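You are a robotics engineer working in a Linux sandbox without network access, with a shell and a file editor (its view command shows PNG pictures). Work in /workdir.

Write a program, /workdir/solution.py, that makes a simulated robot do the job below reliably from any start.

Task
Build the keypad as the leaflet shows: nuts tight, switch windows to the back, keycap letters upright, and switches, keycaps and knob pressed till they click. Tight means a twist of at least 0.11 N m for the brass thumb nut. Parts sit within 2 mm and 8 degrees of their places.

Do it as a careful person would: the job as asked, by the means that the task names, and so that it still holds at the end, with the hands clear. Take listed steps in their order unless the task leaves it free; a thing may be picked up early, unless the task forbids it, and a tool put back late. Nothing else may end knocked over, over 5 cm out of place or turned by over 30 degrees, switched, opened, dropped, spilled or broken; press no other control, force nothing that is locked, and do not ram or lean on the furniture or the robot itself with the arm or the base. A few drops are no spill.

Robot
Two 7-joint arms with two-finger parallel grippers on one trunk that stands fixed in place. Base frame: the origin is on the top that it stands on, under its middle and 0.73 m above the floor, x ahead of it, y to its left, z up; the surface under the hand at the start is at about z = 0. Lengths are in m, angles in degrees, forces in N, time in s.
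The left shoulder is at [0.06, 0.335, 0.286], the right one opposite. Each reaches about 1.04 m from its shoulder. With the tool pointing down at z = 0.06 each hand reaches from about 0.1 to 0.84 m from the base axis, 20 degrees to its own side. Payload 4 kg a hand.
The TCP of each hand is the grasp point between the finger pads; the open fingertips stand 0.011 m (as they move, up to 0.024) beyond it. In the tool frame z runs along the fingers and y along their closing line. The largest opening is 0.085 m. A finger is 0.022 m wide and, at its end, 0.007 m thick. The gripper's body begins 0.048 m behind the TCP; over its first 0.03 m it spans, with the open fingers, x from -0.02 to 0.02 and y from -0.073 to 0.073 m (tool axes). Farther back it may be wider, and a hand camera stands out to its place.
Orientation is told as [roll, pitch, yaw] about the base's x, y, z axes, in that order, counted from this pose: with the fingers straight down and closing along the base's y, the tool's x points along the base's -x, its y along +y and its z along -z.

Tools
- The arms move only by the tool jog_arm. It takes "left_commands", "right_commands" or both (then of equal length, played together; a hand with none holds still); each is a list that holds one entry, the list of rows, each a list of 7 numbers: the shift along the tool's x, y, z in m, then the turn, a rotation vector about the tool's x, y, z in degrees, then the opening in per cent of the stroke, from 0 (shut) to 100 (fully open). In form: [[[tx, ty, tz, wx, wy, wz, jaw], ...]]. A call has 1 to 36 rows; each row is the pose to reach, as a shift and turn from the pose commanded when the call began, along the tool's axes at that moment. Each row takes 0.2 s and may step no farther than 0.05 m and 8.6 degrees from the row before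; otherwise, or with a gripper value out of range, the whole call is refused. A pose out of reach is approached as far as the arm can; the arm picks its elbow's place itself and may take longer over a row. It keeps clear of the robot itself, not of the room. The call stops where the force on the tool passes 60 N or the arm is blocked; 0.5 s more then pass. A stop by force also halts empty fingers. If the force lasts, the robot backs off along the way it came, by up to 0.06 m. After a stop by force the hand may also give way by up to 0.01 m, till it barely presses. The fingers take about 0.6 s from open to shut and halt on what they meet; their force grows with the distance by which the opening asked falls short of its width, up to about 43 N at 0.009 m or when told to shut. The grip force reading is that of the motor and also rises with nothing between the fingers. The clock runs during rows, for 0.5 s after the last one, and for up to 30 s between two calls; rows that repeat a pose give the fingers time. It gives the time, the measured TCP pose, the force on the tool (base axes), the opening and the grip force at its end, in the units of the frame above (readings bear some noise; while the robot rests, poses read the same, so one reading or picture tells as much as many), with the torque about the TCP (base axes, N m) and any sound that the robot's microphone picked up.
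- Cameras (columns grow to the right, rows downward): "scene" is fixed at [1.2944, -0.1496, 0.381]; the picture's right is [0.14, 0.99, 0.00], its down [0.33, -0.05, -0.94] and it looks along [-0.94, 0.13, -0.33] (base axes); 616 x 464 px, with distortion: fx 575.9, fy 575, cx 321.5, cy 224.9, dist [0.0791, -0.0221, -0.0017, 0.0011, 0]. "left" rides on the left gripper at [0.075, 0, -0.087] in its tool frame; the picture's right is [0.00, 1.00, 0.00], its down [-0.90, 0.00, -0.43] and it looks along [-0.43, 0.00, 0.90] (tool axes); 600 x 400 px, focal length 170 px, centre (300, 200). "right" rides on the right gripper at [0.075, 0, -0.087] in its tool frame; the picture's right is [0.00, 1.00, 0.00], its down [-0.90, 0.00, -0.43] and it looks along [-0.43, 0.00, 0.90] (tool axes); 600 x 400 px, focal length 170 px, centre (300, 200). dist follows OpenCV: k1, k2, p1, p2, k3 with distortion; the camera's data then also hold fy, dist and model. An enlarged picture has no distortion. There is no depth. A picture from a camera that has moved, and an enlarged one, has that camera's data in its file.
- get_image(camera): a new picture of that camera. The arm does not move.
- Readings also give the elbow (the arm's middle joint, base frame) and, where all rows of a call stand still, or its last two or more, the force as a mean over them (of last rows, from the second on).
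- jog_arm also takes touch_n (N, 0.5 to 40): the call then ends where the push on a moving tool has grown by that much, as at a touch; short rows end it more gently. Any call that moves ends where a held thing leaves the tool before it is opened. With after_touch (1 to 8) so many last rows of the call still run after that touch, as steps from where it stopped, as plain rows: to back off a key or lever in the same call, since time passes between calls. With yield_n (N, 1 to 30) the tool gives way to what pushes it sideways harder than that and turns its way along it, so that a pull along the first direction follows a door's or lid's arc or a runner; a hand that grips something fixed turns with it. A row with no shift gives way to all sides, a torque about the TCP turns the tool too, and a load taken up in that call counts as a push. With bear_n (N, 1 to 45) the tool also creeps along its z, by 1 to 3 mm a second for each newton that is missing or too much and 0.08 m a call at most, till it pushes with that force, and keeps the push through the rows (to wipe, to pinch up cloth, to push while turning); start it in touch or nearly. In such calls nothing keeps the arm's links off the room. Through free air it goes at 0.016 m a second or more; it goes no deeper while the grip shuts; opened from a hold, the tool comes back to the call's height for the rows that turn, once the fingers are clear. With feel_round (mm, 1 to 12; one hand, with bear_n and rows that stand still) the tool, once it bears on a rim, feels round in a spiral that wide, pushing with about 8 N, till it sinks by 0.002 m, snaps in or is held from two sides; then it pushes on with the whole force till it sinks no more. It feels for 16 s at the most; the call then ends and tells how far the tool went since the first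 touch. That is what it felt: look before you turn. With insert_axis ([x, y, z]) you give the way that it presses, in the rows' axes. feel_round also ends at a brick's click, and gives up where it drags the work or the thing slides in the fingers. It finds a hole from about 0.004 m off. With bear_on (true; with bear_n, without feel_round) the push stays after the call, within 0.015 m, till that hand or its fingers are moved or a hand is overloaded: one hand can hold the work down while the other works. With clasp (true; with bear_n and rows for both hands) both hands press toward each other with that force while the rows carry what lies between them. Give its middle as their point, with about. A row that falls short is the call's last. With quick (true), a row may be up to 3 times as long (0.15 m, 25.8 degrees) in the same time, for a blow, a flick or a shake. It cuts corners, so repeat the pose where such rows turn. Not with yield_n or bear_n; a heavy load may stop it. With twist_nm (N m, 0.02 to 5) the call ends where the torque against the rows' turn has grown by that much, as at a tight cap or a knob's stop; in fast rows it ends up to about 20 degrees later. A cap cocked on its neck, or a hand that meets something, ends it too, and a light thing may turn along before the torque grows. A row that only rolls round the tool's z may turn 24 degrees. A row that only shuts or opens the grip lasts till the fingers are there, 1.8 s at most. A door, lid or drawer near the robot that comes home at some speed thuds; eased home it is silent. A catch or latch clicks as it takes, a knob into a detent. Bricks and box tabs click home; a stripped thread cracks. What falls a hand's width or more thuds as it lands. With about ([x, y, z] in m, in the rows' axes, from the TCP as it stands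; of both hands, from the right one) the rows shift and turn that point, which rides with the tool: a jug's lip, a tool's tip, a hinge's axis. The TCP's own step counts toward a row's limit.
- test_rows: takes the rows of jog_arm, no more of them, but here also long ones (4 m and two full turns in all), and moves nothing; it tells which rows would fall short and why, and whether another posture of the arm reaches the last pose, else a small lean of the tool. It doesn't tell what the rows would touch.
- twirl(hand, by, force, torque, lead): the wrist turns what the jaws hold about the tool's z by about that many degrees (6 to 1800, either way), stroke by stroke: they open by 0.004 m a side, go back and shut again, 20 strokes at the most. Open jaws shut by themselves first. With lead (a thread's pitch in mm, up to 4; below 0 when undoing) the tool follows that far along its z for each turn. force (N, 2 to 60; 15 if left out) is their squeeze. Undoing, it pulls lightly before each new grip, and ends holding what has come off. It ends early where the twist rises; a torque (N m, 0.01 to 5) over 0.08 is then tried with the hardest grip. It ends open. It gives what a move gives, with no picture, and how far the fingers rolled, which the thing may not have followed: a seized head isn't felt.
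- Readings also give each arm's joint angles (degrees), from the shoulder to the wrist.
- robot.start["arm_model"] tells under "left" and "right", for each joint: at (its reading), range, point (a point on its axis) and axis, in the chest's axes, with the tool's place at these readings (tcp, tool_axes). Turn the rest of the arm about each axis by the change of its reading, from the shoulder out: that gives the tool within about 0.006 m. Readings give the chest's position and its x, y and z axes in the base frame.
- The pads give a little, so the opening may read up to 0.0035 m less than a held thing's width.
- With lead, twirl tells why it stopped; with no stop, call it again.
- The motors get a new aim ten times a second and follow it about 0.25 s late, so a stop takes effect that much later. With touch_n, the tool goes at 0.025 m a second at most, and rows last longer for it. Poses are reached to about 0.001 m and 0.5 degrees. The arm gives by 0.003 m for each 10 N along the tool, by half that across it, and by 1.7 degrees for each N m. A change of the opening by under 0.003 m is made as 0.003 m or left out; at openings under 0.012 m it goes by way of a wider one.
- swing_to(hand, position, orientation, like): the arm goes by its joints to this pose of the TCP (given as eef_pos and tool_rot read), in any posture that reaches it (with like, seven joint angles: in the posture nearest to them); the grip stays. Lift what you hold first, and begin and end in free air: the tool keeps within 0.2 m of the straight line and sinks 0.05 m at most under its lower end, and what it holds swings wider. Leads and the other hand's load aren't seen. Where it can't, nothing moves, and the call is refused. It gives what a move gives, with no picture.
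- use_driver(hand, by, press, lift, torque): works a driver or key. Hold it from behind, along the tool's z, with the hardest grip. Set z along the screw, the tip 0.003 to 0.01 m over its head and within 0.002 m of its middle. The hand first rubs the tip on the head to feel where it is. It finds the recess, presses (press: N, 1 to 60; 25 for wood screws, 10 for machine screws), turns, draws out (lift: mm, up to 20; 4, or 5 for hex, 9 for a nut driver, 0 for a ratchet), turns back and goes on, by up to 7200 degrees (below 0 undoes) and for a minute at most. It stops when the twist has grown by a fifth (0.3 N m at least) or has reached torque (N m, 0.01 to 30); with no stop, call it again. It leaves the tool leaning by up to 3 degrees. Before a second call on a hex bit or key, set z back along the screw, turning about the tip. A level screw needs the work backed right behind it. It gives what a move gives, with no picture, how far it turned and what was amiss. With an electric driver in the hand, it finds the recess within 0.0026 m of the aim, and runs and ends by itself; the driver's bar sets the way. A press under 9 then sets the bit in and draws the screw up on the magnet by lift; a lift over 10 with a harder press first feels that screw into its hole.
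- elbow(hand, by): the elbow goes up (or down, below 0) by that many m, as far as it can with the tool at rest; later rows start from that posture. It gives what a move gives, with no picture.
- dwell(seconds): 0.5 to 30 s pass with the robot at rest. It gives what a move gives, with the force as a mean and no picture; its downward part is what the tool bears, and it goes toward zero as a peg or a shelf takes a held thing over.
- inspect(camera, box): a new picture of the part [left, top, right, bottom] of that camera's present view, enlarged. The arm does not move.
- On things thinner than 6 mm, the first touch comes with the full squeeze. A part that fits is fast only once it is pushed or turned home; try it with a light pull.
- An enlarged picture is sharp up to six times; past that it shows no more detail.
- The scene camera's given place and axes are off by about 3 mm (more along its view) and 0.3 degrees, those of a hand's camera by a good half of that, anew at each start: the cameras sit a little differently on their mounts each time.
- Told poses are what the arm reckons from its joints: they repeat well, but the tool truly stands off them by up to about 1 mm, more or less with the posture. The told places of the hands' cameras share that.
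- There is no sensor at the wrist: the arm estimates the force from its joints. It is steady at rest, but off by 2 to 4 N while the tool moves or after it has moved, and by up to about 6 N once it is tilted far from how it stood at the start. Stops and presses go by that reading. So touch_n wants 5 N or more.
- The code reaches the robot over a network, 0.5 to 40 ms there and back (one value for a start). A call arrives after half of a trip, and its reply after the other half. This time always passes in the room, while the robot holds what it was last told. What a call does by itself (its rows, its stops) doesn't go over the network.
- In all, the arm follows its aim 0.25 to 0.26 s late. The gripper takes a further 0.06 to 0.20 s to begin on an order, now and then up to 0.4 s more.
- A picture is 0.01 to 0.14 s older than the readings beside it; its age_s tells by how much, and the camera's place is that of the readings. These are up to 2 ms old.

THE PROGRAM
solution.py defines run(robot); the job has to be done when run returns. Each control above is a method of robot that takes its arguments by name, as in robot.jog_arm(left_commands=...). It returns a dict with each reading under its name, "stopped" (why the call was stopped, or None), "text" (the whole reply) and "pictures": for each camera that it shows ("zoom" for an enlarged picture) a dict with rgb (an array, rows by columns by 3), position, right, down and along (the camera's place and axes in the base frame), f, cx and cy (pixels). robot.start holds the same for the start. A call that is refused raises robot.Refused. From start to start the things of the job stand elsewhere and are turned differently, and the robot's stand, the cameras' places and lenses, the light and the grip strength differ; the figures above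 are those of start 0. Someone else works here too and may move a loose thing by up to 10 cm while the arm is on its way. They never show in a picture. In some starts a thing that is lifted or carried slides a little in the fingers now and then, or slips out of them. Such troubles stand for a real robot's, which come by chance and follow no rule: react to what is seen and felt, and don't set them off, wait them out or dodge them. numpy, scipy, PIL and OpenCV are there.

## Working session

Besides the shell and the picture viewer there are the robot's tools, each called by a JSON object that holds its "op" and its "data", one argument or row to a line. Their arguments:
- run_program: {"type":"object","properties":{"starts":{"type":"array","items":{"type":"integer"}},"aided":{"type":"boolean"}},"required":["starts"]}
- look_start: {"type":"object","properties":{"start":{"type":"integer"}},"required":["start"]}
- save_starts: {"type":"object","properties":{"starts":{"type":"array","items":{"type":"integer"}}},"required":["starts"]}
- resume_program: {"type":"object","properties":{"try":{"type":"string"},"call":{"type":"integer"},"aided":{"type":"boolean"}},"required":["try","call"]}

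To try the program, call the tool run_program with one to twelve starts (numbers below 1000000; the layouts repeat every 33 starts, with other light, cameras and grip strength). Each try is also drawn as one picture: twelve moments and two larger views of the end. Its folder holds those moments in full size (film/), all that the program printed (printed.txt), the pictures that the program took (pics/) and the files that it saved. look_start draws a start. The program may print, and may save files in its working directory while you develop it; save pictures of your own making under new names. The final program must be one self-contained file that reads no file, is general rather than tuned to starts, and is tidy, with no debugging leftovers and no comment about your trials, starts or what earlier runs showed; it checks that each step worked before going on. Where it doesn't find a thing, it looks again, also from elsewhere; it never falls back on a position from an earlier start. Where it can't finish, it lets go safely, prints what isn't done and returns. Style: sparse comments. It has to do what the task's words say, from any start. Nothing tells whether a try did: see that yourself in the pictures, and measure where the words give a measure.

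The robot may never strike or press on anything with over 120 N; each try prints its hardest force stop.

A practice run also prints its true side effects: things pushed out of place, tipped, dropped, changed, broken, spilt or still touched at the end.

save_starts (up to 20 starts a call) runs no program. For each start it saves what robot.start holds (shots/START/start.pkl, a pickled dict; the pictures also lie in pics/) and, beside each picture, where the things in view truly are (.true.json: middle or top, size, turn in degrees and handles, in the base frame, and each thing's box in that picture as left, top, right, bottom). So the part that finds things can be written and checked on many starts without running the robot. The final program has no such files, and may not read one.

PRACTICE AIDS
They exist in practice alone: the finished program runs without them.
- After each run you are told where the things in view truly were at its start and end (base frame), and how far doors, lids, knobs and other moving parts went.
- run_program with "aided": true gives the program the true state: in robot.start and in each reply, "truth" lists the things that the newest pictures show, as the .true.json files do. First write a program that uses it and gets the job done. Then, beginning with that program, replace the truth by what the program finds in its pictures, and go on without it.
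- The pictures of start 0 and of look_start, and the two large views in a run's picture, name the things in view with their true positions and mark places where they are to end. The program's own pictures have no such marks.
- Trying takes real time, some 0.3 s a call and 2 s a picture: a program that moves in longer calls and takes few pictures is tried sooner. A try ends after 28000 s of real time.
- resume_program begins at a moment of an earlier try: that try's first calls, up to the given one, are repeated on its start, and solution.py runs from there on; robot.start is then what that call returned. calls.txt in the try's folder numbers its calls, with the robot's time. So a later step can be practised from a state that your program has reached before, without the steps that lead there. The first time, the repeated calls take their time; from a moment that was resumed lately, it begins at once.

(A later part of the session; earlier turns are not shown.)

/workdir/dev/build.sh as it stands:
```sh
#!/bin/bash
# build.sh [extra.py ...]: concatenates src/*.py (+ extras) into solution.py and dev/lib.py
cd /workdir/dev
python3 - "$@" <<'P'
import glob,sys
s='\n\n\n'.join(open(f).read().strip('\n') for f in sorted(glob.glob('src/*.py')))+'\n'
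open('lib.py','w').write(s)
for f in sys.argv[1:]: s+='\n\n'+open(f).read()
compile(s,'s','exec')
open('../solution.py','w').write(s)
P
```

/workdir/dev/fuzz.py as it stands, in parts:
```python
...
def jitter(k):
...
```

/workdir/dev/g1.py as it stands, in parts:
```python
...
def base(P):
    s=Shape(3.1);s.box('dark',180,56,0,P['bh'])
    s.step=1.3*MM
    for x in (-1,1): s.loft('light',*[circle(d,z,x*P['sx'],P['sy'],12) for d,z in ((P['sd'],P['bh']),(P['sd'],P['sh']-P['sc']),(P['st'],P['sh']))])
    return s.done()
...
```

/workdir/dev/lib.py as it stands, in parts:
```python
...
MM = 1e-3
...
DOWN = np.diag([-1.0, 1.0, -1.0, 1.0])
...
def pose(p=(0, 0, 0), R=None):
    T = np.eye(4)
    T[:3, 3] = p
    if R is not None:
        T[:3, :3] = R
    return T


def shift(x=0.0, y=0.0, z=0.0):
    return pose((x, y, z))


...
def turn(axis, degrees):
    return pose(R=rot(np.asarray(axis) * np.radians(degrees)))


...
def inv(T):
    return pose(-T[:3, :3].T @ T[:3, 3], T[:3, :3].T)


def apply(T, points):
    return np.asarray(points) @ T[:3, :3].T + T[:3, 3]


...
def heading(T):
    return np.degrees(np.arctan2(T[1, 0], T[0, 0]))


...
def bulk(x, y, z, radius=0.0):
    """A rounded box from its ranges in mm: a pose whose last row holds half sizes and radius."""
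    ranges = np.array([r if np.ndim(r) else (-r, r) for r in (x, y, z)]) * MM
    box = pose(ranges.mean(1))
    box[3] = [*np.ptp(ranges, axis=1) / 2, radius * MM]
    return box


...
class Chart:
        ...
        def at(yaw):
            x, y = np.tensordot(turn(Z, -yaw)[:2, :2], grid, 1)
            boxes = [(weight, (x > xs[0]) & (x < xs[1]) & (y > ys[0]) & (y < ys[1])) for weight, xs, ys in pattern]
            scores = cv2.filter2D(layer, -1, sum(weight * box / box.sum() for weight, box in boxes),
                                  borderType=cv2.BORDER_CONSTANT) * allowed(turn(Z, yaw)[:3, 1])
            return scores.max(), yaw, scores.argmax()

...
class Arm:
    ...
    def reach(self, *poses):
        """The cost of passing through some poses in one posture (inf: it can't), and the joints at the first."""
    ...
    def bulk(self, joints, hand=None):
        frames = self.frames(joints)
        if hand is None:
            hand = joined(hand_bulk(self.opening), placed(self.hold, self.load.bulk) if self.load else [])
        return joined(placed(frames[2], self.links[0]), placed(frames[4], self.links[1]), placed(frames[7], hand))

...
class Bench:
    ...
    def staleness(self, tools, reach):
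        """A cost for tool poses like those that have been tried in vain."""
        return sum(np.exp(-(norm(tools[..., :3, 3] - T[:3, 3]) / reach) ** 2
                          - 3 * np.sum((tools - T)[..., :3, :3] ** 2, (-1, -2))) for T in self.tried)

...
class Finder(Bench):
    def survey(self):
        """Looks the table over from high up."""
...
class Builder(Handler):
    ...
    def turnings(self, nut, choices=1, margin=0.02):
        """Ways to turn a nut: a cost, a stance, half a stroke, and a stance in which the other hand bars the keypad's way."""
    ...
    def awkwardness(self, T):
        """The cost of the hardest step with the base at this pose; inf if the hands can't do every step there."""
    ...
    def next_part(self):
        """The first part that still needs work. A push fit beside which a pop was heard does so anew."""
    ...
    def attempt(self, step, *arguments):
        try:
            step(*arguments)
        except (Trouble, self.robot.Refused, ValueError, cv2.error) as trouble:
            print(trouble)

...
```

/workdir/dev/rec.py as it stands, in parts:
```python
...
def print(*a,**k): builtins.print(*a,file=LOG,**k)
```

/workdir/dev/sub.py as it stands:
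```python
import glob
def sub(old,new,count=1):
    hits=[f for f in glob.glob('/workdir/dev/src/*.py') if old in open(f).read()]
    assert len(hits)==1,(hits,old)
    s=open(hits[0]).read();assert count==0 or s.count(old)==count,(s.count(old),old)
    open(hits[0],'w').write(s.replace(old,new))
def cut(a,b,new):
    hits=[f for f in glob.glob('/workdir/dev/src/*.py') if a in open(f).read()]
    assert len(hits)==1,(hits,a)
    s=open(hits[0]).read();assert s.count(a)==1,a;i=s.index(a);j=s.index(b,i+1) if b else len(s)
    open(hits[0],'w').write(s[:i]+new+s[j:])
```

```bash
cd /workdir/dev; cat src/20_fit.py src/25_chart.py
```

```text
# ---------------------------------------------------------------- pictures

HUES = {"red": (-32, 12), "yellow": (33, 68), "brass": (22, 62), "wood": (12, 38),
        "green": (105, 172), "blue": (195, 236), "purple": (248, 300)}


class View:
    """A picture with the camera's pose (x right, y down, z along)."""

    def __init__(self, picture, mount, white, tool=None, opening=None):
        axes = np.stack([picture[k] for k in ("right", "down", "along")], 1)
        self.told = pose(picture["position"], Rotation.from_matrix(axes).as_matrix())
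        self.place = self.told @ mount
        self.f = picture["f"]
        self.centre = np.array([picture["cx"], picture["cy"]]) - 0.5
        self.rgb = cv2.GaussianBlur(np.float32(picture["rgb"]), (0, 0), 0.7) / np.float32(white)
        self.size = np.array(self.rgb.shape[1::-1])
        self.grey = self.rgb.mean(2)
        self.hue, saturation, value = cv2.split(cv2.cvtColor(self.rgb, cv2.COLOR_RGB2HSV))
        self.saturation = saturation * value / (value + 8)
        self.glare = ramp(np.float32(picture["rgb"][..., :2].min(2)), 235, 250)
        self.maps = {}
        self.free = np.ones(self.grey.shape, np.uint8)
        self.tool = tool
        if tool is not None:
            for corners in hand_outline(opening):
                self.cover(apply(tool, corners))

    def project(self, points):
        q = (np.asarray(points) - self.place[:3, 3]) @ self.place[:3, :3]
        return self.centre + self.f * q[..., :2] / np.maximum(q[..., 2:], 1e-3)

    def ray(self, pixels):
        q = (np.asarray(pixels, float) - self.centre) / self.f
        return unit(np.concatenate([q, np.ones_like(q[..., :1])], -1) @ self.place[:3, :3].T)

    def on_level(self, pixels, z):
        ray = self.ray(pixels)
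        return self.place[:3, 3] + ray * (z - self.place[2, 3]) / np.minimum(ray[..., 2:], -1e-3)

    def fill(self, image, points, value):
        hull = cv2.convexHull(np.int32(np.clip(self.project(points), -4000, 4000) * 16))
        cv2.fillConvexPoly(image, hull, value, shift=4)

    def cover(self, points):
        self.fill(self.free, points, 0)

    def sample(self, image, pixels):
        pixels = np.float32(pixels)
        grid = pixels.reshape(-1, pixels.shape[-2], 2)
        return cv2.remap(image, grid, None, cv2.INTER_LINEAR).reshape(pixels.shape[:-1] + image.shape[2:])

    def shows(self, pixels):
        return self.sample(self.free, pixels) > 0

    def paper(self):
        warmth = cv2.GaussianBlur(np.log((self.rgb[..., 0] + 1) / (self.rgb[..., 2] + 1)), (0, 0), 1)
        return ramp(warmth, 0.02, 0.07) * ramp(warmth, 0.2, 0.15) * ramp(self.grey, 100, 140)

    def likeness(self, paint):
        """Per pixel, a measure that is higher on that paint than beside it."""
        if paint not in self.maps:
            if paint in HUES:
                low, high = HUES[paint]
                inside = (high - low) / 2 - np.abs(wrap(self.hue - (low + high) / 2))
                self.maps[paint] = np.maximum(ramp(inside, -4, 4) * ramp(self.saturation, 0.1, 0.4),
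                                              self.glare * (paint == "brass"))
            else:
                self.maps[paint] = np.log(self.grey + 8) * (2.5 if paint == "light" else -1.5)
        return self.maps[paint]


# ---------------------------------------------------------------- fitting shapes to pictures

def outline(shape, T, view, screens=()):
    """Samples of the shape's edges at which the picture should change its paint."""
    eye = apply(inv(T), view.place[:3, 3])
    sight = unit(eye - shape.at)
    hidden_seam = shape.seam & (np.sum(shape.beyond * sight, 1) > 0)
    index = np.flatnonzero((np.sum(shape.facing * sight, 1) > 0.3 * shape.hole) & ~hidden_seam)
    if len(index):
        index = index[view.shows(view.project(apply(T, shape.at[index])))]
    if not len(index):
        return index, np.zeros((0, 2)), np.zeros(0, int)
    at, sight = shape.at[index], sight[index]
    across = unit(np.cross(shape.along[index], sight))
    across *= np.sign(np.sum(across * shape.outward[index], 1))[:, None]
    reach = norm(eye - at)
    inner, _ = shape.cast(eye, at - 0.02 * MM * shape.outward[index])
    outer, paint = shape.cast(eye, at + across * (2.5 * reach / view.f)[:, None])
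    paint[shape.hole[index]] = -1
    keep = (inner > reach - 0.1 * MM) & (paint != shape.paint[index])
    keep &= shape.hole[index] | (outer > reach - 1.5 * MM)
    for other, S in screens:
        to_other = inv(S) @ T
        for side in (-2, 2):
            aim = at + across * (side * reach / view.f)[:, None]
            keep &= other.cast(apply(to_other, eye), apply(to_other, aim))[0] > reach - 1.5 * MM
    pixels = view.project(apply(T, at))
    tangent = unit(view.project(apply(T, at + 0.1 * MM * shape.along[index])) - pixels)
    normal = tangent[:, ::-1] * [1, -1]
    normal *= np.sign(np.sum(normal * (view.project(apply(T, at + 0.1 * MM * across)) - pixels), 1))[:, None]
    return index[keep], normal[keep], paint[keep]


def match_edges(shape, T, view, span, screens=()):
    """For each visible edge sample: its index, image normal, the edge found and its strength."""
    index, normal, beside = outline(shape, T, view, screens)
    if not len(index):
        return index, normal, normal, np.zeros(0)
    pixels = view.project(apply(T, shape.at[index]))
    steps = np.arange(-span - 2, span + 3)
    line = pixels[:, None] + steps[None, :, None] * normal[:, None]
    lines = [line + k * (normal[:, ::-1] * [1, -1])[:, None] for k in (-1.2, 0, 1.2)]

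    def profile(image, rows=slice(None)):
        return sum(view.sample(image, each[rows]) for each in lines) / 3

    rgb = profile(view.rgb)
    slope = norm(rgb[:, 2:] - rgb[:, :-2])
    level = rgb[:, 2:-2].mean(2) + 15
    score = np.minimum(slope[:, 1:-1] / level / 0.08, 1)
    own = shape.paint[index]
    cue = np.where((beside >= 0) & (beside < own), beside, own)
    for paint in np.unique(cue):
        rows = cue == paint
        if PAINTS[paint] == "metal":
            score[rows] = np.tanh(slope[rows, 1:-1] / level[rows] / 0.15)
        elif PAINTS[paint] == "shade":
            score[rows] = 0
        else:
            like = profile(view.likeness(PAINTS[paint]), rows)
            drop = (like[:, :-4] - like[:, 4:]) * np.where(own[rows] == paint, 1, -1)[:, None]
            score[rows] *= np.tanh(np.maximum(drop, 0) / 0.5)
    free = view.shows(line)
    score *= (slope[:, 1:-1] >= slope[:, :-2]) & (slope[:, 1:-1] > slope[:, 2:]) & free[:, :-4] & free[:, 4:]
    best = np.argmax(score * np.exp(-0.7 * (steps[2:-2] / span) ** 2), 1)
    rows = np.arange(len(index))
    a, b, c = (slope[rows, best + k] for k in range(3))
    offset = best - span + np.clip(0.5 * (c - a) / np.maximum(2 * b - a - c, 1e-6), -0.5, 0.5)
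    keep = (cue != PAINTS.index("shade")) & free[:, span] & free[:, span + 4]
    return index[keep], normal[keep], (pixels + offset[:, None] * normal)[keep], score[rows, best][keep]


def edge_terms(shape, T, view, match):
    """Residuals in pixels, their gradients by each point's position, and the points."""
    index, normal, found, _ = match
    points = apply(T, shape.at[index])
    pixels = view.project(points)
    depth = (points - view.place[:3, 3]) @ view.place[:3, 2]
    gradient = np.column_stack([normal * view.f, -np.sum(normal * (pixels - view.centre), 1)]) / depth[:, None]
    return np.sum((pixels - found) * normal, 1), gradient @ view.place[:3, :3].T, points


def fit(shape, guess, views, spread, reach=3 * MM, axes=np.eye(3), screens=(), start=None):
    """Refines a pose on the pictures' edges; gives it with the share of edges that agree.

    spread is how far the guess may be off along and about the given axes (mm, degrees).
    """
    frame = np.kron(np.eye(2), axes.T) / np.r_[np.array(spread[:3]) * MM, np.radians(spread[3:])][:, None]
    T = guess if start is None else start
    scales = [view.f / norm(view.place[:3, 3] - apply(T, shape.middle)) for view in views]
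    for share in (1, 0.7, 0.4, 0.2, 0, 0):
        spans = [int(np.clip(reach * share * scale, 3, 40)) for scale in scales]
        matches = [match_edges(shape, T, view, span, screens) for view, span in zip(views, spans)]
        for sharp in (0.5, 0.25, 0.15):
            middle = apply(T, shape.middle)
            H = frame.T @ frame
            g = H @ np.r_[middle - apply(guess, shape.middle), rotvec(T @ inv(guess))]
            for view, match, span in zip(views, matches, spans):
                residual, gradient, points = edge_terms(shape, T, view, match)
                J = np.hstack([gradient, np.cross(points - middle, gradient)])
                weight = match[3] / (1 + (residual / (span * sharp)) ** 2) ** 2 / span
                H = H + J.T @ (J * weight[:, None])
                g = g + J.T @ (weight * residual)
            T = nudged(T, -np.linalg.solve(H, g), shape.middle)
    agree = [(np.abs(edge_terms(shape, T, view, match)[0]) < 1.5) & (match[3] > 0.2)
             for view, match in zip(views, matches)]
    agree = np.concatenate(agree)
    return T, agree.sum() / max(len(agree), 25)


def contrast(shape, poses, views):
    """For some poses near each other, how strongly the pictures change across the shape's edges."""
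    scores = np.zeros(len(poses))
    for view in views:
        index, normal, _ = outline(shape, poses[len(poses) // 2], view)
        if len(index):
            pixels = view.project(shape.at[index] @ poses[:, :3, :3].swapaxes(1, 2) + poses[:, None, :3, 3])
            image = np.where(view.free[..., None], np.log(view.rgb + 8), np.nan)
            step = view.sample(image, pixels + 2.5 * normal) - view.sample(image, pixels - 2.5 * normal)
            scores += np.nansum(np.tanh(2 * norm(step)), 1)
    return scores


class Patch:
    """The paints in a picture around a point, to be compared with those of a shape."""

    def __init__(self, view, point, paint):
        self.view, self.eye, self.paint = view, view.place[:3, 3], paint
        self.grid = np.dstack(np.mgrid[-33:34, -33:34] * 0.8 * MM) @ rot(swing(Z, unit(point - self.eye)))[:, :2].T
        value, coloured = view.rgb.max(2), view.likeness(paint if paint in HUES else "red")
        near = view.project(point + self.grid)
        value = value / np.average(view.sample(value, near) + 1, weights=view.sample(coloured, near) ** 4 + 1e-9)
        dark = ramp(value, 0.65, 0.4)
        self.evidence = (2 * np.dstack([coloured, dark, (1 - coloured) * (1 - dark)]) - 1) * view.free[..., None]
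        self.evidence = np.float32(self.evidence)

    def compare(self, shape, T):
        """What is seen around the shape's middle, and what should be seen there."""
        grid = apply(T, shape.middle) + self.grid
        inner = grid[14:-14, 14:-14]
        paints = shape.cast(apply(inv(T), self.eye), apply(inv(T), inner.reshape(-1, 3)))[1].reshape(inner.shape[:2])
        dark, light = paints == PAINTS.index("dark"), paints == PAINTS.index("light")
        wanted = np.dstack([(paints >= 0) & ~dark & ~light, 2 * dark, 2 * light])
        return self.view.sample(self.evidence, self.view.project(grid)), np.float32(wanted)

    def likeliest(self, shape, guesses, count):
        if self.paint not in HUES:
            return guesses[::2] + guesses[-1:]
        scored = []
        for T in guesses:
            _, score, _, (u, v) = cv2.minMaxLoc(cv2.matchTemplate(*self.compare(shape, T), cv2.TM_CCORR))
            scored.append((score, pose(self.grid[v + 19, u + 19]) @ T))
        return [T for _, T in sorted(scored, key=first)[-count:]]

    def rate(self, shape, T):
        """How much paint the shape accounts for, and what share of the shape is borne out."""
        core = self.view.project(apply(T, shape.middle) + self.grid[25:-25, 25:-25])
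        if self.paint not in HUES:
            return (1, 1) if self.view.sample(self.view.saturation, core).mean() < 0.25 else (0, 0)
        if self.paint == "brass" and self.view.sample(self.view.likeness("yellow"), core).mean() < 0.25:
            return 0, 0  # mere wood
        seen, wanted = self.compare(shape, T)
        votes = seen[14:-14, 14:-14] * wanted
        return votes.sum(), votes.sum() / max(np.abs(votes).sum(), 100)


def read_letter(part, T, view):
    """A keycap's pose, turned so that its letter is the way up that the picture shows."""
    if part.kind != "keycap" or angle(T[:3, 2], unit((view.place - T)[:3, 3])) > 65:
        return T
    z, ink, paint = part.shape.marks[0]
    image = view.rgb.min(2) if PAINTS[paint] == "light" else -view.rgb.max(2)

    def likeness(S):
        face = view.sample(image, view.project(apply(S, FACE + z * Z)))
        wide = 30 if part.paint == "purple" else 60
        return cv2.matchTemplate(face[67:-67, wide - 8:8 - wide], ink[75:-75, wide:-wide], cv2.TM_CCOEFF_NORMED).max()

    return max((T @ turn(Z, side) for side in part.sides[::1 + (part.paint == "purple")]), key=likeness)
# ---------------------------------------------------------------- the table from above

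LEAFLET = placed(shift(y=-0.0965) @ turn(X, 62), bulk(210, (0, 300), (-170, 0)))
WALL = 0.12
BLOCK = bulk(118, 47.5, (0, 14))
REST = joined([bulk((-54, -44), 72, (0, 16)), bulk((44, 54), 72, (0, 16)), bulk(44, 5, (0, 16))])


def framed(x, y):
    """Pattern for an oblong of these half sizes (mm) that stands out along all its sides."""
    pattern = [(0.4, (-x, x), (-y, y))]
    for side, (weight, near, far) in itertools.product((1, -1), ((0.15, -8, -1), (-0.25, 2, 9))):
        pattern += [(weight, sorted((side * (x + near), side * (x + far))), (-y, y)),
                    (weight, (-x, x), sorted((side * (y + near), side * (y + far))))]
    return pattern


class Spot:
    """Something small that has been seen but not yet told apart."""

    def __init__(self, point, paint, strength):
        self.point, self.paint, self.strength = point, paint, strength


class Chart:
    """Pictures laid onto the table, so that only what lies low agrees between them."""

    CELL = 2.5 * MM

    def __init__(self, views, level, area):
        xs, ys = (np.arange(low, high, self.CELL) for low, high in zip(*area))
        self.points = np.stack(np.broadcast_arrays(xs[:, None], ys, level), -1)
        self.views = [(view, np.float32(view.project(self.points))) for view in views]

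    def stack(self, measure, hidden=()):
        """A measure in each picture, sorted; nan where a picture doesn't show the cell."""
        stack = np.empty((*self.points.shape[:2], len(self.views)), np.float32)
        for k, (view, pixels) in enumerate(self.views):
            free = view.free.copy()
            for box in hidden:
                view.fill(free, np.clip(hull(box), (-9, -9, 0), (9, 9, view.place[2, 3] - 0.05)), 0)
            stack[..., k] = np.where(view.sample(free, pixels), view.sample(np.float32(measure(view)), pixels), np.nan)
            view.maps.clear()
        stack.sort()
        return stack

    def layer(self, measure, hidden=()):
        stack = self.stack(measure, hidden)
        count = np.isfinite(stack).sum(-1)
        return np.take_along_axis(stack, np.stack([(count - 1) // 2, count // 2], -1), -1).mean(-1)

    def leaflet(self, hidden):
        """Its foot is a straight edge of paper, behind which the pictures disagree."""
        paper, grey = self.stack(View.paper, hidden), self.stack(lambda view: view.grey + 8, hidden)
        layer = (paper[..., 0] + np.fmax.reduce(paper, -1) + ramp(np.fmax.reduce(grey, -1) / grey[..., 0], 1.25, 1.6)) / 2
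        pattern = [(1, (-205, 205), (-91, -82)), (-1, (-205, 205), (-112, -97)),
                   (1, (-190, 190), (-80, 60)), (-1, (-205, 205), (-200, -112))]
        for side in (1, -1):
            pattern += [(0.3, sorted((side * 170, side * 205)), (-91, -78)), (-0.3, sorted((side * 220, side * 260)), (-95, -78))]
        eyes = np.array([view.place[:3, 3] for view, _ in self.views])
        return self.match(layer, pattern, range(-210, 31, 5), lambda back: self.points @ back + WALL > max(eyes @ back))

    def table(self, hidden):
        """The area, cut back to the grey top."""
        saturation = self.layer(lambda view: view.saturation, hidden)
        area = []
        for axis, (line, inside) in enumerate(((self.points[:, 0, 0], 0.25), (self.points[0, :, 1], 0))):
            beyond = np.sum(saturation > 0.15, 1 - axis) > np.maximum(0.75 * np.isfinite(saturation).sum(1 - axis), 100)
            beyond[[0, -1]] = True
            area.append((line[beyond & (line < inside)].max() + 0.01, line[beyond & (line > inside)].min() - 0.01))
        return np.transpose(area)

    def match(self, layer, pattern, yaws=range(0, 180, 5), allowed=lambda back: True):
        """The best place for a pattern of weighted oblongs, with its score."""
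        reach = np.ceil(max(np.hypot(np.abs(x).max(), np.abs(y).max()) for _, x, y in pattern) * MM / self.CELL)
        grid = np.mgrid[-reach:reach + 1, -reach:reach + 1] * self.CELL / MM
        layer = np.float32(np.nan_to_num(layer))

        def at(yaw):
            x, y = np.tensordot(turn(Z, -yaw)[:2, :2], grid, 1)
            boxes = [(weight, (x > xs[0]) & (x < xs[1]) & (y > ys[0]) & (y < ys[1])) for weight, xs, ys in pattern]
            scores = cv2.filter2D(layer, -1, sum(weight * box / box.sum() for weight, box in boxes),
                                  borderType=cv2.BORDER_CONSTANT) * allowed(turn(Z, yaw)[:3, 1])
            return scores.max(), yaw, scores.argmax()

        rough = max(map(at, yaws))[1]
        score, yaw, cell = max(map(at, rough + np.arange(-3, 4)))
        return flat(*self.points.reshape(-1, 3)[cell, :2], 0, yaw), score

    def oblongs(self, layer, shape, least):
        """Up to three places where the shape's outline stands out, with their scores."""
        for _ in range(3):
            T, score = self.match(layer, framed(*shape.half[:2] / MM))
            if score < least:
                break
            yield T, score
            layer = layer * ~covered(self.points, placed(T, bulk(*shape.half / MM)))

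    def spots(self, paint, hidden):
        def blur(layer, size):
            return cv2.GaussianBlur(np.float32(np.nan_to_num(layer)), (0, 0), size * MM / self.CELL)

        if paint == "metal":
            grey = np.log(self.layer(lambda view: view.grey, hidden) + 8)
            cells = np.indices(grey.shape)[::-1].transpose(1, 2, 0)
            inner, outer, far = (np.array([cv2.remap(grey, np.float32(cells + way[:2] / self.CELL), None, cv2.INTER_LINEAR)
                                           for way in circle(size, 0, sides=12)]) for size in (16, 26, 36))
            steps = np.sort(ramp(np.nan_to_num(inner - outer - np.fmax(outer - far, 0)), 0, 0.15), 0)
            plain = blur(self.layer(lambda view: view.saturation), 6) < 0.15
            score = np.pad((blur(steps[2:8].mean(0), 1) * plain)[8:-8, 8:-8], 8)
        else:
            layer = self.layer(lambda view: view.likeness(paint), hidden)
            score = blur(layer, 4) - 1.5 * blur(layer, 25) / np.maximum(blur(np.isfinite(layer), 25), 0.1)
        peaks = (score > 0.3) & (score == cv2.dilate(score, np.ones((9, 9))))
        spots = [Spot(point, paint, strength) for point, strength in zip(self.points[peaks], score[peaks])]
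        return sorted(spots, key=lambda spot: -spot.strength)[:6]
```

```bash
cd /workdir/dev; cat src/30_arm.py src/40_bench.py; wc -l /tmp/fuzz.txt; grep 'FAIL\|!' /tmp/fuzz.txt | cut -c1-220
```

```text
# ---------------------------------------------------------------- the arms

STROKE = 0.085
GIVE = 0.6 * MM
TIGHT = 0.2
UPPER_ARM, FOREARM, WRIST = 0.4208, 0.3143, 0.3095
POST_REACH = 0.104
COLUMN = joined([bulk(0, 0, (-50, 200), 49), bulk((-54, 0), 28, (0, 115)), bulk(0, 0, (230, 286), 56)])
CAMERA = shift(0.0757, 0, -0.087) @ turn(Y, -25.5) @ turn(Z, 90)


def about(axis, radians):
    """Batched rotations about coordinate axis 1 (y) or 2 (z)."""
    K = np.cross(np.eye(3), np.eye(3)[axis])
    radians = np.asarray(radians)[..., None, None]
    return np.eye(3) + np.sin(radians) * K + (1 - np.cos(radians)) * K @ K


def hand_bulk(opening, closed=None):
    """The hand's boxes in the tool frame, over the fingers' way from one opening to another."""
    closed = opening if closed is None else closed
    tip, near, far = fingertip(closed) / MM, closed / 2 / MM, opening / 2 / MM
    fingers = [bulk(x, (side * near, side * (far + out)), (tip - high, tip - low))
               for x, out, low, high in ((8.5, 7, 0, 3), (11, 7, 2.5, 38), (7.5, 13.5, 6.5, 40), (20, 30, 40, 75))
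               for side in (1, -1)]
    return joined(fingers, [bulk(20, 73, (-95, -48), 3), bulk((66, 98), 13, (-116, -82), 4),
                            bulk((-54, 66), 15, (-119, -81), 3), bulk((38, 82), 45, (-170, -133), 5),
                            bulk(0, 0, (-310, -125), 52)])


def heard(reply, *sounds):
    return any(sound in str(reply.get("heard")) for sound in sounds)


class Arm:
    def __init__(self, robot, name, readings):
        self.robot, self.name, self.readings = robot, name, readings
        self.side = 1 if name == "left" else -1
        model = robot.start["arm_model"][name]
        chest = pose(readings["chest position"], np.transpose(readings["chest axes"]))
        points, axes = apply(chest, model["point"]), unit(np.array(model["axis"]) @ chest[:3, :3].T)
        self.first, self.limits = np.array(model["at"]), np.array(model["range"])
        self.first_tool = chest @ pose(model["tcp"], Rotation.from_matrix(np.transpose(model["tool_axes"])).as_matrix())
        self.lines = np.stack([np.c_[points, np.ones(7)], np.c_[axes, np.zeros(7)]], 2)
        self.twists = np.zeros((7, 4, 4))
        self.twists[:, :3, :3] = np.cross(np.eye(3), axes[:, None])
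        self.twists[:, :3, 3] = np.cross(points, axes)
        self.shoulder = np.r_[points[0, :2], points[1, 2]]
        self.column = placed(pose(self.shoulder * [1, 1, 0]), COLUMN)
        self.links = rod(0.62 * points[1] + 0.38 * points[3], points[3], 62), rod(points[3], points[5], 58)
        self.mount, self.mounts, self.white = np.eye(4), [], np.ones(3)
        self.aim, self.asked, self.busy, self.settled = self.tool, STROKE, False, True
        self.load = self.hold = self.width = self.empty = self.popped_at = None

    @property
    def tool(self):
        R = Rotation.from_euler("xyz", self.read("tool_rot"), degrees=True).as_matrix()
        return pose(self.read("eef_pos"), R) @ DOWN

    @property
    def joints(self):
        return self.read("joint angles")

    @property
    def opening(self):
        return float(self.read("gripper_width"))

    def read(self, what):
        return np.array(self.readings[f"{self.name}_{what}"], float)

    def frames(self, joints):
        """How each link has moved since the start; the last entry is the tool's pose."""
        a = np.radians(joints - self.first)[..., None, None]
        steps = np.eye(4) + np.sin(a) * self.twists + (1 - np.cos(a)) * (self.twists @ self.twists)
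        frames = list(itertools.accumulate(np.moveaxis(steps, -3, 0), np.matmul))
        return np.array(frames + [frames[-1] @ self.first_tool])

    def follow(self, joints, T):
        """The joints after the least motion that brings the tool to a pose nearby."""
        for _ in range(30):
            frames = self.frames(joints)
            error = np.r_[T[:3, 3] - frames[7, :3, 3], rotvec(T @ inv(frames[7]))]
            if norm(error) < 1e-4:
                return joints
            points, axes = np.moveaxis((frames[:7] @ self.lines)[:, :3], 2, 0)
            J = np.c_[np.cross(axes, frames[7, :3, 3] - points), axes].T
            step = np.degrees(J.T @ np.linalg.solve(J @ J.T + 1e-5 * np.eye(6), error))
            joints = joints + step * min(1, 8 / np.abs(step).max())
        return np.full(7, np.nan)

    def leeway(self, joints):
        return np.nan_to_num(np.minimum(joints - self.limits[:, 0], self.limits[:, 1] - joints), nan=-99)

    def postures(self, T):
        """Rough joint angles for tool poses, for each swivel of the elbow and bend of the wrist that clears the post."""
        swivel = np.radians([0, 20, -20, 40, -40] * 2)
        bend = np.repeat([1, -1], 5)
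        T = T[..., None, :, :]
        span = T[..., :3, 3] - WRIST * T[..., :3, 2] - self.shoulder
        with np.errstate(invalid="ignore"):
            q4 = np.arccos((norm(span) ** 2 - UPPER_ARM ** 2 - FOREARM ** 2) / (2 * UPPER_ARM * FOREARM))
        upper = (about(2, np.arctan2(span[..., 1], span[..., 0])) @ about(1, np.arccos(unit(span)[..., 2]))
                 @ about(2, swivel) @ about(1, -np.arctan2(FOREARM * np.sin(q4), UPPER_ARM + FOREARM * np.cos(q4))))
        wrist = np.swapaxes(upper @ about(1, q4), -1, -2) @ T[..., :3, :3] @ about(2, np.pi)

        def angles(R, sign):
            return (np.arctan2(sign * R[..., 1, 2], sign * R[..., 0, 2]), sign * np.arccos(np.clip(R[..., 2, 2], -1, 1)),
                    np.arctan2(sign * R[..., 2, 1], -sign * R[..., 2, 0]))

        joints = np.stack(np.broadcast_arrays(*angles(upper, -np.sign(upper[..., 2, 0])), q4, *angles(wrist, bend)), -1)
        elbow, end = (self.shoulder + UPPER_ARM * upper[..., 2])[..., :2], (self.shoulder + span)[..., :2]
        along = np.clip(np.sum(end * (end - elbow), -1) / norm(end - elbow) ** 2, 0, 1)
        joints[norm(end + along[..., None] * (elbow - end)) < POST_REACH] = np.nan
        return np.degrees(joints) * [-self.side, 1, self.side, 1, self.side, 1, self.side]

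    def reach(self, *poses):
        """The cost of passing through some poses in one posture (inf: it can't), and the joints at the first."""
        joints = np.array([self.postures(T) for T in poses])
        leeway = self.leeway(joints)
        cost = (np.sum(np.maximum(1 - leeway / [90, 25, 40, 22, 40, 25, 50], 0) ** 2, -1) * 4
                + (joints[..., 2] / 50) ** 2 + (joints[..., 4] / 100) ** 2).max(0)
        cost[(leeway.min((0, -1)) < 4) | ~(np.ptp(joints, axis=0)[..., :6].max(-1) < 50)] = np.inf
        cost[~(np.ptp(joints[..., 6], axis=0) < 150)] = np.inf
        best = cost.argmin(-1)
        return cost.min(-1), np.take_along_axis(joints[0], best[..., None, None], -2)[..., 0, :]

    def bulk(self, joints, hand=None):
        frames = self.frames(joints)
        if hand is None:
            hand = joined(hand_bulk(self.opening), placed(self.hold, self.load.bulk) if self.load else [])
        return joined(placed(frames[2], self.links[0]), placed(frames[4], self.links[1]), placed(frames[7], hand))

    def call(self, control, **arguments):
        reply = getattr(self.robot, control)(**arguments)
        self.readings.update(reply)
        self.settled = False
        if heard(reply, "pop"):
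            self.popped_at = apply(self.tool, fingertip(self.opening) * Z)
        if self.load and (self.opening < self.empty or "left the tool" in reply["text"]):
            lost, self.load, self.aim = self.load, None, self.tool
            raise lost.missing(self.tool @ self.hold)
        return reply

    def jog(self, poses, openings=None, **options):
        """Rows count from the pose last commanded, so that pose is kept in aim."""
        rows = [[*step[:3, 3], *np.degrees(rotvec(step)), 100 * opening / STROKE]
                for step, opening in zip(inv(self.aim) @ poses, openings or itertools.repeat(self.asked))]
        reply = self.call("jog_arm", **{f"{self.name}_commands": [np.round(rows, 6).tolist()]}, **options)
        way, self.aim = unit((poses[-1] - self.aim)[:3, 3]), poses[-1]
        if reply["stopped"]:
            self.aim = pose(way * (way @ (self.tool - self.aim)[:3, 3])) @ self.aim
        off, turned = apart(self.aim, self.tool)
        if off > 2.5 * MM + GIVE * norm(self.read("contact_force")) or turned > 3:
            self.aim = self.tool
        return reply

    def move(self, T, pace=0.02, **options):
        """A straight move; pace is the length of a row."""
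        way = inv(self.aim) @ T
        rows = int(np.clip(np.ceil(max(norm(way[:3, 3]) / pace, np.degrees(norm(rotvec(way))) / 6)), 1, 36))
        return self.jog([self.aim @ pose(way[:3, 3] * u, rot(rotvec(way) * u)) for u in np.arange(1, rows + 1) / rows],
                        **options)

    def rolled(self, degrees):
        return [self.aim @ turn(Z, a) for a in np.linspace(0, degrees, int(abs(degrees) / 23) + 2)]

    def roll(self, degrees):
        return self.jog(self.rolled(degrees)[1:])

    def spin(self, degrees, opening):
        """Two quick strokes that turn what stands between the fingers."""
        way = self.rolled(degrees)
        return self.jog((way + way[::-1]) * 2, ([opening] * len(way) + [self.asked] * len(way)) * 2)

    def tighten(self, degrees):
        """One stroke with feeling; tells whether the twist rose to TIGHT."""
        start = self.aim
        reply = self.call("twirl", hand=self.name, by=float(degrees), lead=PITCH / MM, torque=TIGHT)
        self.aim = self.tool
        self.roll(heading(inv(self.aim) @ start))
        return "torque asked" in reply["text"]

    def grip(self, opening):
        self.asked = min(opening, STROKE)
        return self.jog([self.aim] * 2)

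    def take(self, part, width):
        self.grip(width - 0.01 if width > 0.04 else 0)
        self.load, self.width, self.empty = part, width, 0.6 * self.asked + 0.4 * width

    def swing(self, joints, T=None):
        T = self.frames(joints)[7] if T is None else T
        angles = Rotation.from_matrix((T @ DOWN)[:3, :3]).as_euler("xyz", degrees=True)
        try:
            reply = self.call("swing_to", hand=self.name, position=T[:3, 3].tolist(), orientation=angles.tolist(),
                              like=joints.tolist())
            self.aim = self.tool if reply["stopped"] else T
        except self.robot.Refused:
            way = self.frames(np.linspace(self.joints, joints, int(np.abs(joints - self.joints).max() / 20) + 2))[7]
            for waypoint in [*way[1:-1], T]:
                reply = self.move(waypoint)
                if reply["stopped"]:
                    break
        if reply["stopped"] or apart(self.tool, T)[0] > 0.01:
            raise Trouble(f"the {self.name} arm did not get through")

    def picture(self, zoom=1, centre=(300, 200)):
        if not self.settled:
            self.jog([self.aim])
            self.settled = True
        half = np.array([300, 200]) / zoom
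        centre = np.clip(np.round(centre), half, (600, 400) - half)
        reply = self.robot.inspect(camera=self.name, box=np.r_[centre - half, centre + half].tolist())
        return View(reply["pictures"]["zoom"], self.mount, self.white, self.tool, self.opening)

    def look(self, point, zoom=6):
        seen = apply(inv(self.tool @ CAMERA), point)
        return self.picture(zoom, (300, 200) + 170 * seen[:2] / max(seen[2], MM))

    def balance(self, point):
        """Takes the table around a point for a middle grey."""
        self.white = self.white * np.median(self.look(point, 3.5).rgb, axis=(0, 1)) / 128

    def calibrate(self):
        """Finds the camera's seat from where it sees the open finger pads."""
        view = self.look(apply(self.tool, -5 * MM * Z), 3)
        view.free[:], view.place = 1, view.told
        pads, agreement = fit(pads_shape(STROKE + 0.1 * MM), self.tool, [view], (4, 4, 4, 0.2, 0.2, 0.2), 6 * MM)
        self.mounts.append((agreement, inv(view.told) @ self.tool @ inv(pads) @ view.told))
        best = max(agreement for agreement, _ in self.mounts)
        good = np.array([mount for agreement, mount in self.mounts if agreement > best - 0.1])
        self.mount = pose(np.median(good[:, :3, 3], 0), Rotation.from_matrix(good[:, :3, :3]).mean().as_matrix())
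# ---------------------------------------------------------------- getting about

BACK, UP = shift(z=-0.05), shift(z=0.045)
TABLE = bulk(3000, 3000, (-200, 0))
POST = joined([bulk(20, 20, (-40, 15), 32), bulk(0, 0, (0, 70), 45), bulk((-95, 76), 26, (85, 107), 6),
               bulk(0, 0, (0, 1500), 32)])


class Bench:
    """The arms, what is known to stand around them, and the ways in between."""

    def __init__(self, robot):
        self.robot = robot
        readings = dict(robot.start)
        self.arms = [Arm(robot, name, readings) for name in HANDS]
        self.parts = kit()
        self.base = self.parts[0]
        self.fixtures = {"robot": joined(POST, *[arm.column for arm in self.arms])}
        self.area = np.array([(-0.1, -0.72), (1.05, 0.72)])
        self.spots, self.tried, self.dice = [], [], np.random.default_rng(0)

    def other(self, arm):
        return self.arms[arm is self.arms[0]]

    def fixed(self):
        return joined(*self.fixtures.values(), *[placed(part.at, part.bulk) for part in self.parts if part.mounted])

    def obstacles(self, without=None):
        parts = [placed(part.at, part.bulk) for part in self.parts if part.at is not None and part is not without]
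        spots = [placed(pose(spot.point), bulk(6, 6, 6, 7)) for spot in self.spots if spot.strength > 0.4]
        return joined(TABLE, *self.fixtures.values(), *parts, *spots)

    def route(self, arm, goal, obstacles, detours=0):
        """Joint waypoints to the goal and the room that they sweep, or None. Detours are waypoints drawn by chance."""
        def raised(joints, height):
            T = arm.frames(joints)[7]
            lift, outward = max(height - T[2, 3], 0), (T[:3, 3] - arm.shoulder) * [1, 1, 0]
            return arm.follow(joints, pose(lift * (Z - unit(outward) * (norm(outward) - 0.4))) @ T)

        def sweep(i, j):
            path = np.linspace(nodes[i], nodes[j], int(lengths[i, j] / 4))
            tcp = arm.frames(path)[7, :, :3, 3]
            if (norm(tcp - np.linspace(tcp[0], tcp[-1], len(tcp))).max() > 0.17
                    or tcp[:, 2].min() < tcp[[0, -1], 2].min() - 0.035):
                return None
            swept = arm.bulk(path)
            return swept if clearance(swept, obstacles) > (first_gap if i == 0 else 0.008) - 0.002 else None

        start = arm.joints
        first_gap = clearance(arm.bulk(start), obstacles, 0.008)
        nodes = [raised(joints, height) for height in (0.1, 0.17, 0.26, 0.36) for joints in (start, (start + goal) / 2, goal)]
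        nodes += [arm.follow(joints, pose(0.07 * way + 0.03 * Z) @ arm.frames(joints)[7])
                  for way in (X, -X, Y, -Y) for joints in (start, goal)]
        nodes += [joints + (-out, -lift, 0, fold, 0, 0, 0) for joints in np.linspace(start, goal, 5)
                  for out, lift, fold in ((20, 8, 0), (50, 20, 0), (0, 15, 0), (0, 40, 0), (0, 45, 25))]
        nodes += [np.array([bearing, 8, 0, 98, 0, 74, joints[6]]) for bearing in (0, 30) for joints in (start, goal)]
        nodes += [self.dice.normal(self.dice.choice([start, goal, *nodes[:12]]), self.dice.uniform(8, 30)) for _ in range(detours)]
        nodes = np.array([start, goal] + [joints for joints in nodes if arm.leeway(joints).min() > 3
                                          and clearance(arm.bulk(joints), obstacles) > 0.006])
        lengths = np.abs(nodes[:, None] - nodes).max(2) + norm(nodes[:, None, :4] - nodes[:, :4]) / 2 + 20
        checked = {}
        while True:
            before = dijkstra(lengths, indices=0, return_predecessors=True)[1]
            if before[1] < 0:
                return None
            chain = [1]
            while chain[0]:
                chain.insert(0, before[chain[0]])
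            legs = list(zip(chain, chain[1:]))
            for leg in legs:
                if leg not in checked:
                    checked[leg] = sweep(*leg)
                if checked[leg] is None:
                    lengths[leg] = np.inf
                    break
            else:
                return nodes[chain[1:]], joined(*[checked[leg] for leg in legs])

    def park(self, arm, room):
        """Takes an arm up and out of the given room."""
        other = self.other(arm)
        obstacles = joined(self.obstacles(), other.bulk(other.joints))
        options = []
        for (lean, elbow, wrist), bearing in itertools.product(
                ((8, 98, 74), (0, 85, 60), (-20, 100, 50), (28, 45, 102)), (-25, 0, -60, -90, 12, 25)):
            joints = np.array([bearing, lean, 0, elbow, 0, wrist, np.clip(arm.joints[6], -90, 90)])
            gap = clearance(arm.bulk(joints), room, 0.1)
            if gap > 0 and clearance(arm.bulk(joints), obstacles, 0.012) >= 0.012:
                options.append((np.abs(joints - arm.joints).max() / 4000 - gap, joints))
        for detours, (_, joints) in itertools.product((0, 100), sorted(options, key=first)):
            way = self.route(arm, joints, obstacles, detours)
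            if way:
                return self.drive(arm, way[0])
        raise Trouble(f"the {arm.name} arm can't make way")

    def drive(self, arm, waypoints, T=None):
        for k, joints in enumerate(waypoints, 1):
            arm.swing(joints, T if k == len(waypoints) else None)

    def travel(self, arm, T, joints):
        """Brings the tool to a pose in free air, in about the given posture."""
        goal = arm.follow(joints, T)
        other = self.other(arm)
        obstacles = joined(self.obstacles(), placed(np.eye(4), other.bulk(other.joints), 5 * MM) if other.busy else [])
        way = arm.leeway(goal).min() > 1 and (self.route(arm, goal, obstacles) or self.route(arm, goal, obstacles, 100))
        if not way:
            self.tried += [T, T @ inv(BACK), inv(UP) @ T] * 3
            raise Trouble(f"the {arm.name} arm has no free way")
        room = joined(way[1], placed(shift(z=-0.06), arm.bulk(goal)))
        if not other.busy and clearance(other.bulk(other.joints), room, 0.04) < 0.04:
            try:
                self.park(other, room)
            except Trouble:
                self.park(arm, other.bulk(other.joints))
                raise
        self.drive(arm, way[0], T)

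    def staleness(self, tools, reach):
        """A cost for tool poses like those that have been tried in vain."""
        return sum(np.exp(-(norm(tools[..., :3, 3] - T[:3, 3]) / reach) ** 2
                          - 3 * np.sum((tools - T)[..., :3, :3] ** 2, (-1, -2))) for T in self.tried)

    def vantage(self, point, distance):
        """Takes a hand to where its camera faces a point, if it can from a new side; gives that arm."""
        options = []
        for arm in self.arms:
            across = unit(np.cross(point - arm.shoulder, Z))
            for lean, farther in itertools.product((0, 20, 40, 55, -20), (0, 0.06, 0.14)):
                T = np.array([pose(point) @ turn(across, lean) @ turn(Z, yaw) @ DOWN @ shift(z=0.1 - distance - farther)
                              for yaw in range(0, 360, 30)])
                cost, joints = arm.reach(T)
                cost += np.abs(joints - arm.joints).max(1) / 60 + abs(lean) / 12 + farther * 35 + 6 * self.staleness(T, 0.04)
                options += [(c, arm, t, q) for c, t, q in zip(cost, T, joints) if c < np.inf]
        obstacles = self.obstacles()
        for _, arm, T, joints in sorted(options, key=first):
            if clearance(arm.bulk(joints), obstacles, 0.02) >= 0.02:
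                self.tried.append(T)
                self.travel(arm, T, joints)
                return arm
        raise Trouble("no hand can look there")
102 /tmp/fuzz.txt
17 cpu8 ['FAIL left nut [ 43. 227.   6.]'] most left nut 30 [('!no hand can look there', 30), ('!Not done: left nut, right nut, green swi', 1)]
5 cpu313 ['FAIL right nut [ 263. -181.   27.]'] most right nut 30 [('!no hand can turn the right nut', 29), ('!Not done: right nut.', 1)]
```

```bash
cd /workdir/dev; cat > /tmp/f5.py <<'E'
from fuzz import *
B=jitter(5);lib.print=print
B.survey()
while (p:=B.next_part()) and not (p.name=='right nut' and p.mounted):
    p.tries+=1
    if p.tries==1: B.tried=[]
    B.attempt(B.advance,p); print(p.name,p.tries,np.round(B.base.at[:2,3]*1e3),round(heading(B.base.at),1))
for q in B.parts: print(q.name,np.round(apply(inv(B.base.at),q.middle)*1e3))
for n,f in B.fixtures.items(): print(n,np.round(apply(inv(B.base.at),f[:,:3,3])*1e3).tolist())
print([(round(t[0],2),t[1].arm.name) for t in B.turnings(p,2)])
print([(round(t[0],2),t[1].arm.name) for t in B.turnings(p,8,.012)])
print([(round(t[0],2),t[1].arm.name) for t in B.turnings(p,8,.005)])
print([(round(t[0],2),t[1].arm.name) for t in B.turnings(p,8,-.05)])
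print(B.awkwardness(B.base.at))
E
OMP_NUM_THREADS=1 python3 - < /tmp/f5.py
```

```text
base 1 [ 200. -135.] -40.0
base 2 [ 200. -135.] -40.0
base 3 [ 200. -135.] -40.0
board 1 [ 200. -135.] -40.0
plate 1 [ 200. -135.] -40.0
left nut 1 [ 200. -135.] -40.0
left nut 2 [ 199. -136.] -40.9
right nut 1 [ 199. -136.] -40.9
base [ 0.  0. 16.]
board [ 0.  0. 24.]
plate [ 0.  0. 18.]
left nut [-78.   8.  27.]
right nut [78.  8. 27.]
green switch [255.  24.   9.]
yellow switch [16. 98.  9.]
blue switch [124.  79.   9.]
red switch [ 257. -268.    9.]
purple switch [144.   6.   9.]
green keycap [224. 106.   5.]
yellow keycap [397. -68.   5.]
blue keycap [-279.  128.    5.]
red keycap [257. -36.   5.]
purple keycap [327. -70.   5.]
knob [ 105. -224.    8.]
robot [[-239.0, -28.0, -12.0], [-239.0, -28.0, 35.0], [-247.0, -34.0, 96.0], [-239.0, -28.0, 750.0], [-410.0, 261.0, 75.0], [-431.0, 243.0, 58.0], [-410.0, 261.0, 258.0], [22.0, -238.0, 75.0], [1.0, -256.0, 58.0], [22.0, -238.0, 258.0]]
leaflet [[275.0, 326.0, 93.0]]
wall [[473.0, 589.0, 1000.0]]
rest [[-96.0, 374.0, 8.0], [-26.0, 305.0, 8.0], [-61.0, 340.0, 8.0]]
[]
[]
[]
[(np.float64(7.25), 'left'), (np.float64(8.75), 'left'), (np.float64(7.35), 'left'), (np.float64(8.85), 'left'), (np.float64(7.76), 'left'), (np.float64(9.19), 'left'), (np.float64(7.95), 'left'), (np.float64(9.35), 'left'), (np.float64(8.14), 'left'), (np.float64(9.45), 'left'), (np.float64(8.31), 'left'), (np.float64(9.64), 'left'), (np.float64(9.3), 'left'), (np.float64(9.95), 'left')]
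inf
```

```bash
for i in $(seq 1 56); do [ -f /tmp/bash_jobs.1000/8dbae08f9777/rc ] && break; sleep 10; done; wc -l /tmp/fuzz.txt; grep 'FAIL\|!' /tmp/fuzz.txt | cut -c1-220; cd /workdir/dev; bash build.sh; cp ../solution.py snap/36.py; wc ../solution.py
```

```text
132 /tmp/fuzz.txt
17 cpu8 ['FAIL left nut [ 43. 227.   6.]'] most left nut 30 [('!no hand can look there', 30), ('!Not done: left nut, right nut, green swi', 1)]
5 cpu313 ['FAIL right nut [ 263. -181.   27.]'] most right nut 30 [('!no hand can turn the right nut', 29), ('!Not done: right nut.', 1)]
116 cpu7 ['FAIL right nut [ 25. 231.   6.]'] most right nut 30 [('!no hand can look there', 30), ('!Not done: right nut, green switch, yello', 1)]
  2060  13045 105460 ../solution.py
```

```bash
cd /workdir/dev; cat > /tmp/e.py <<'E'
from sub import *
sub('''            for lean, farther in itertools.product((0, 20, 40, 55, -20), (0, 0.06, 0.14)):
                T = np.array([pose(point) @ turn(across, lean) @ turn(Z, yaw) @ DOWN @ shift(z=0.1 - distance - farther)
                              for yaw in range(0, 360, 30)])
''','''            for (lean, skew), farther in itertools.product(LEANS, (0, 0.06, 0.14)):
                leaning = pose(point) @ turn(apply(turn(Z, skew), across), lean)
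                T = np.array([leaning @ turn(Z, yaw) @ DOWN @ shift(z=0.1 - distance - farther) for yaw in range(0, 360, 30)])
''')
sub('''                cost += np.abs(joints - arm.joints).max(1) / 60 + abs(lean) / 12 + farther * 35 + 6 * self.staleness(T, 0.04)
''','''                cost += (np.abs(joints - arm.joints).max(1) / 60 + (abs(lean) + abs(skew)) / 12 + farther * 35
                         + 6 * self.staleness(T, 0.04))
''')
sub('''TABLE = bulk(3000''','''LEANS = [(0, 0), (20, 0), (40, 0), (55, 0), (-20, 0), (-40, 70), (-40, -70)]
TABLE = bulk(3000''')
E
python3 - < /tmp/e.py; bash build.sh; OMP_NUM_THREADS=1 timeout 550 python3 fuzz.py 17 116 3
```

```text
116 cpu18 [] most yellow switch 3 []
17 cpu20 [] most base 2 []
3 cpu23 [] most base 2 []
```

```bash
cd /workdir/dev; cat > /tmp/f5.py <<'E'
from fuzz import *
B=jitter(5);lib.print=print
B.survey()
while (p:=B.next_part()) and not (p.name=='right nut' and p.mounted):
    p.tries+=1
    if p.tries==1: B.tried=[]
    if p is B.base: print('awk',B.awkwardness(p.at),np.round(B.base.at[:2,3]*1e3),round(heading(B.base.at),1))
    B.attempt(B.advance,p)
op=B.poking
for leans in ((0,),(60,),(70,)):
    B.poking=lambda part,arms,pts,l: op(part,arms,pts,leans)
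    print(leans,[(round(t[0],2),t[1].arm.name) for t in B.turnings(p,8,.012)])
B.poking=lambda part,arms,pts,l: op(part,arms,[np.array([-x,y,4])*MM for x in (85,10) for y in (41,47)],l)
print([(round(t[0],2),t[1].arm.name) for t in B.turnings(p,8,.012)])
a=B.arms[1]
print(a.reach(np.array([p.at@shift(z=.03)@turn(Z,y)@DOWN for y in range(0,360,45)])),a.limits)
E
OMP_NUM_THREADS=1 python3 - < /tmp/f5.py
```

```text
awk 5.291293683992359 [ 170. -184.] -9.3
awk 2.708263455704092 [ 200. -135.] -40.0
awk 2.66595469891206 [ 200. -135.] -40.0
(0,) []
(60,) []
(70,) []
[]
(array([inf, inf, inf, inf, inf, inf, inf, inf]), array([[  36.25,   25.36,   -0.  ,  141.39,   -0.  ,   13.25,  102.89],
       [  36.25,   25.36,   -0.  ,  141.39,   -0.  ,   13.25,  147.89],
       [  36.25,   25.36,   -0.  ,  141.39,   -0.  ,   13.25, -167.11],
       [  36.25,   25.36,   -0.  ,  141.39,   -0.  ,   13.25, -122.11],
       [  36.25,   25.36,   -0.  ,  141.39,   -0.  ,   13.25,  -77.11],
       [  36.25,   25.36,   -0.  ,  141.39,   -0.  ,   13.25,  -32.11],
       [  36.25,   25.36,   -0.  ,  141.39,   -0.  ,   13.25,   12.89],
       [  36.25,   25.36,   -0.  ,  141.39,   -0.  ,   13.25,   57.89]])) [[-175.  175.]
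 [-126.  126.]
 [-175.  175.]
 [   2.  145.]
 [-175.  175.]
 [-117.  117.]
 [-175.  175.]]
```

```bash
cd /workdir/dev; bash build.sh; cp ../solution.py snap/36.py; python3 -m pyflakes ../solution.py 2>&1 | head; grep -n 'open(\|pickle\|truth\|savez\|imwrite' ../solution.py; grep -n '^\s*#\| # ' ../solution.py | grep -v -- '-----'
```

```text
python3.13: No module named pyflakes
176:# Where two paints meet, the earlier one is the cue for the edge.
486:    # At yaw 0 the hand hides the board's long end from its camera.
738:            return 0, 0  # mere wood
1863:        # Some push is kept till the fingers are open, so that they don't pull the part back out.
```

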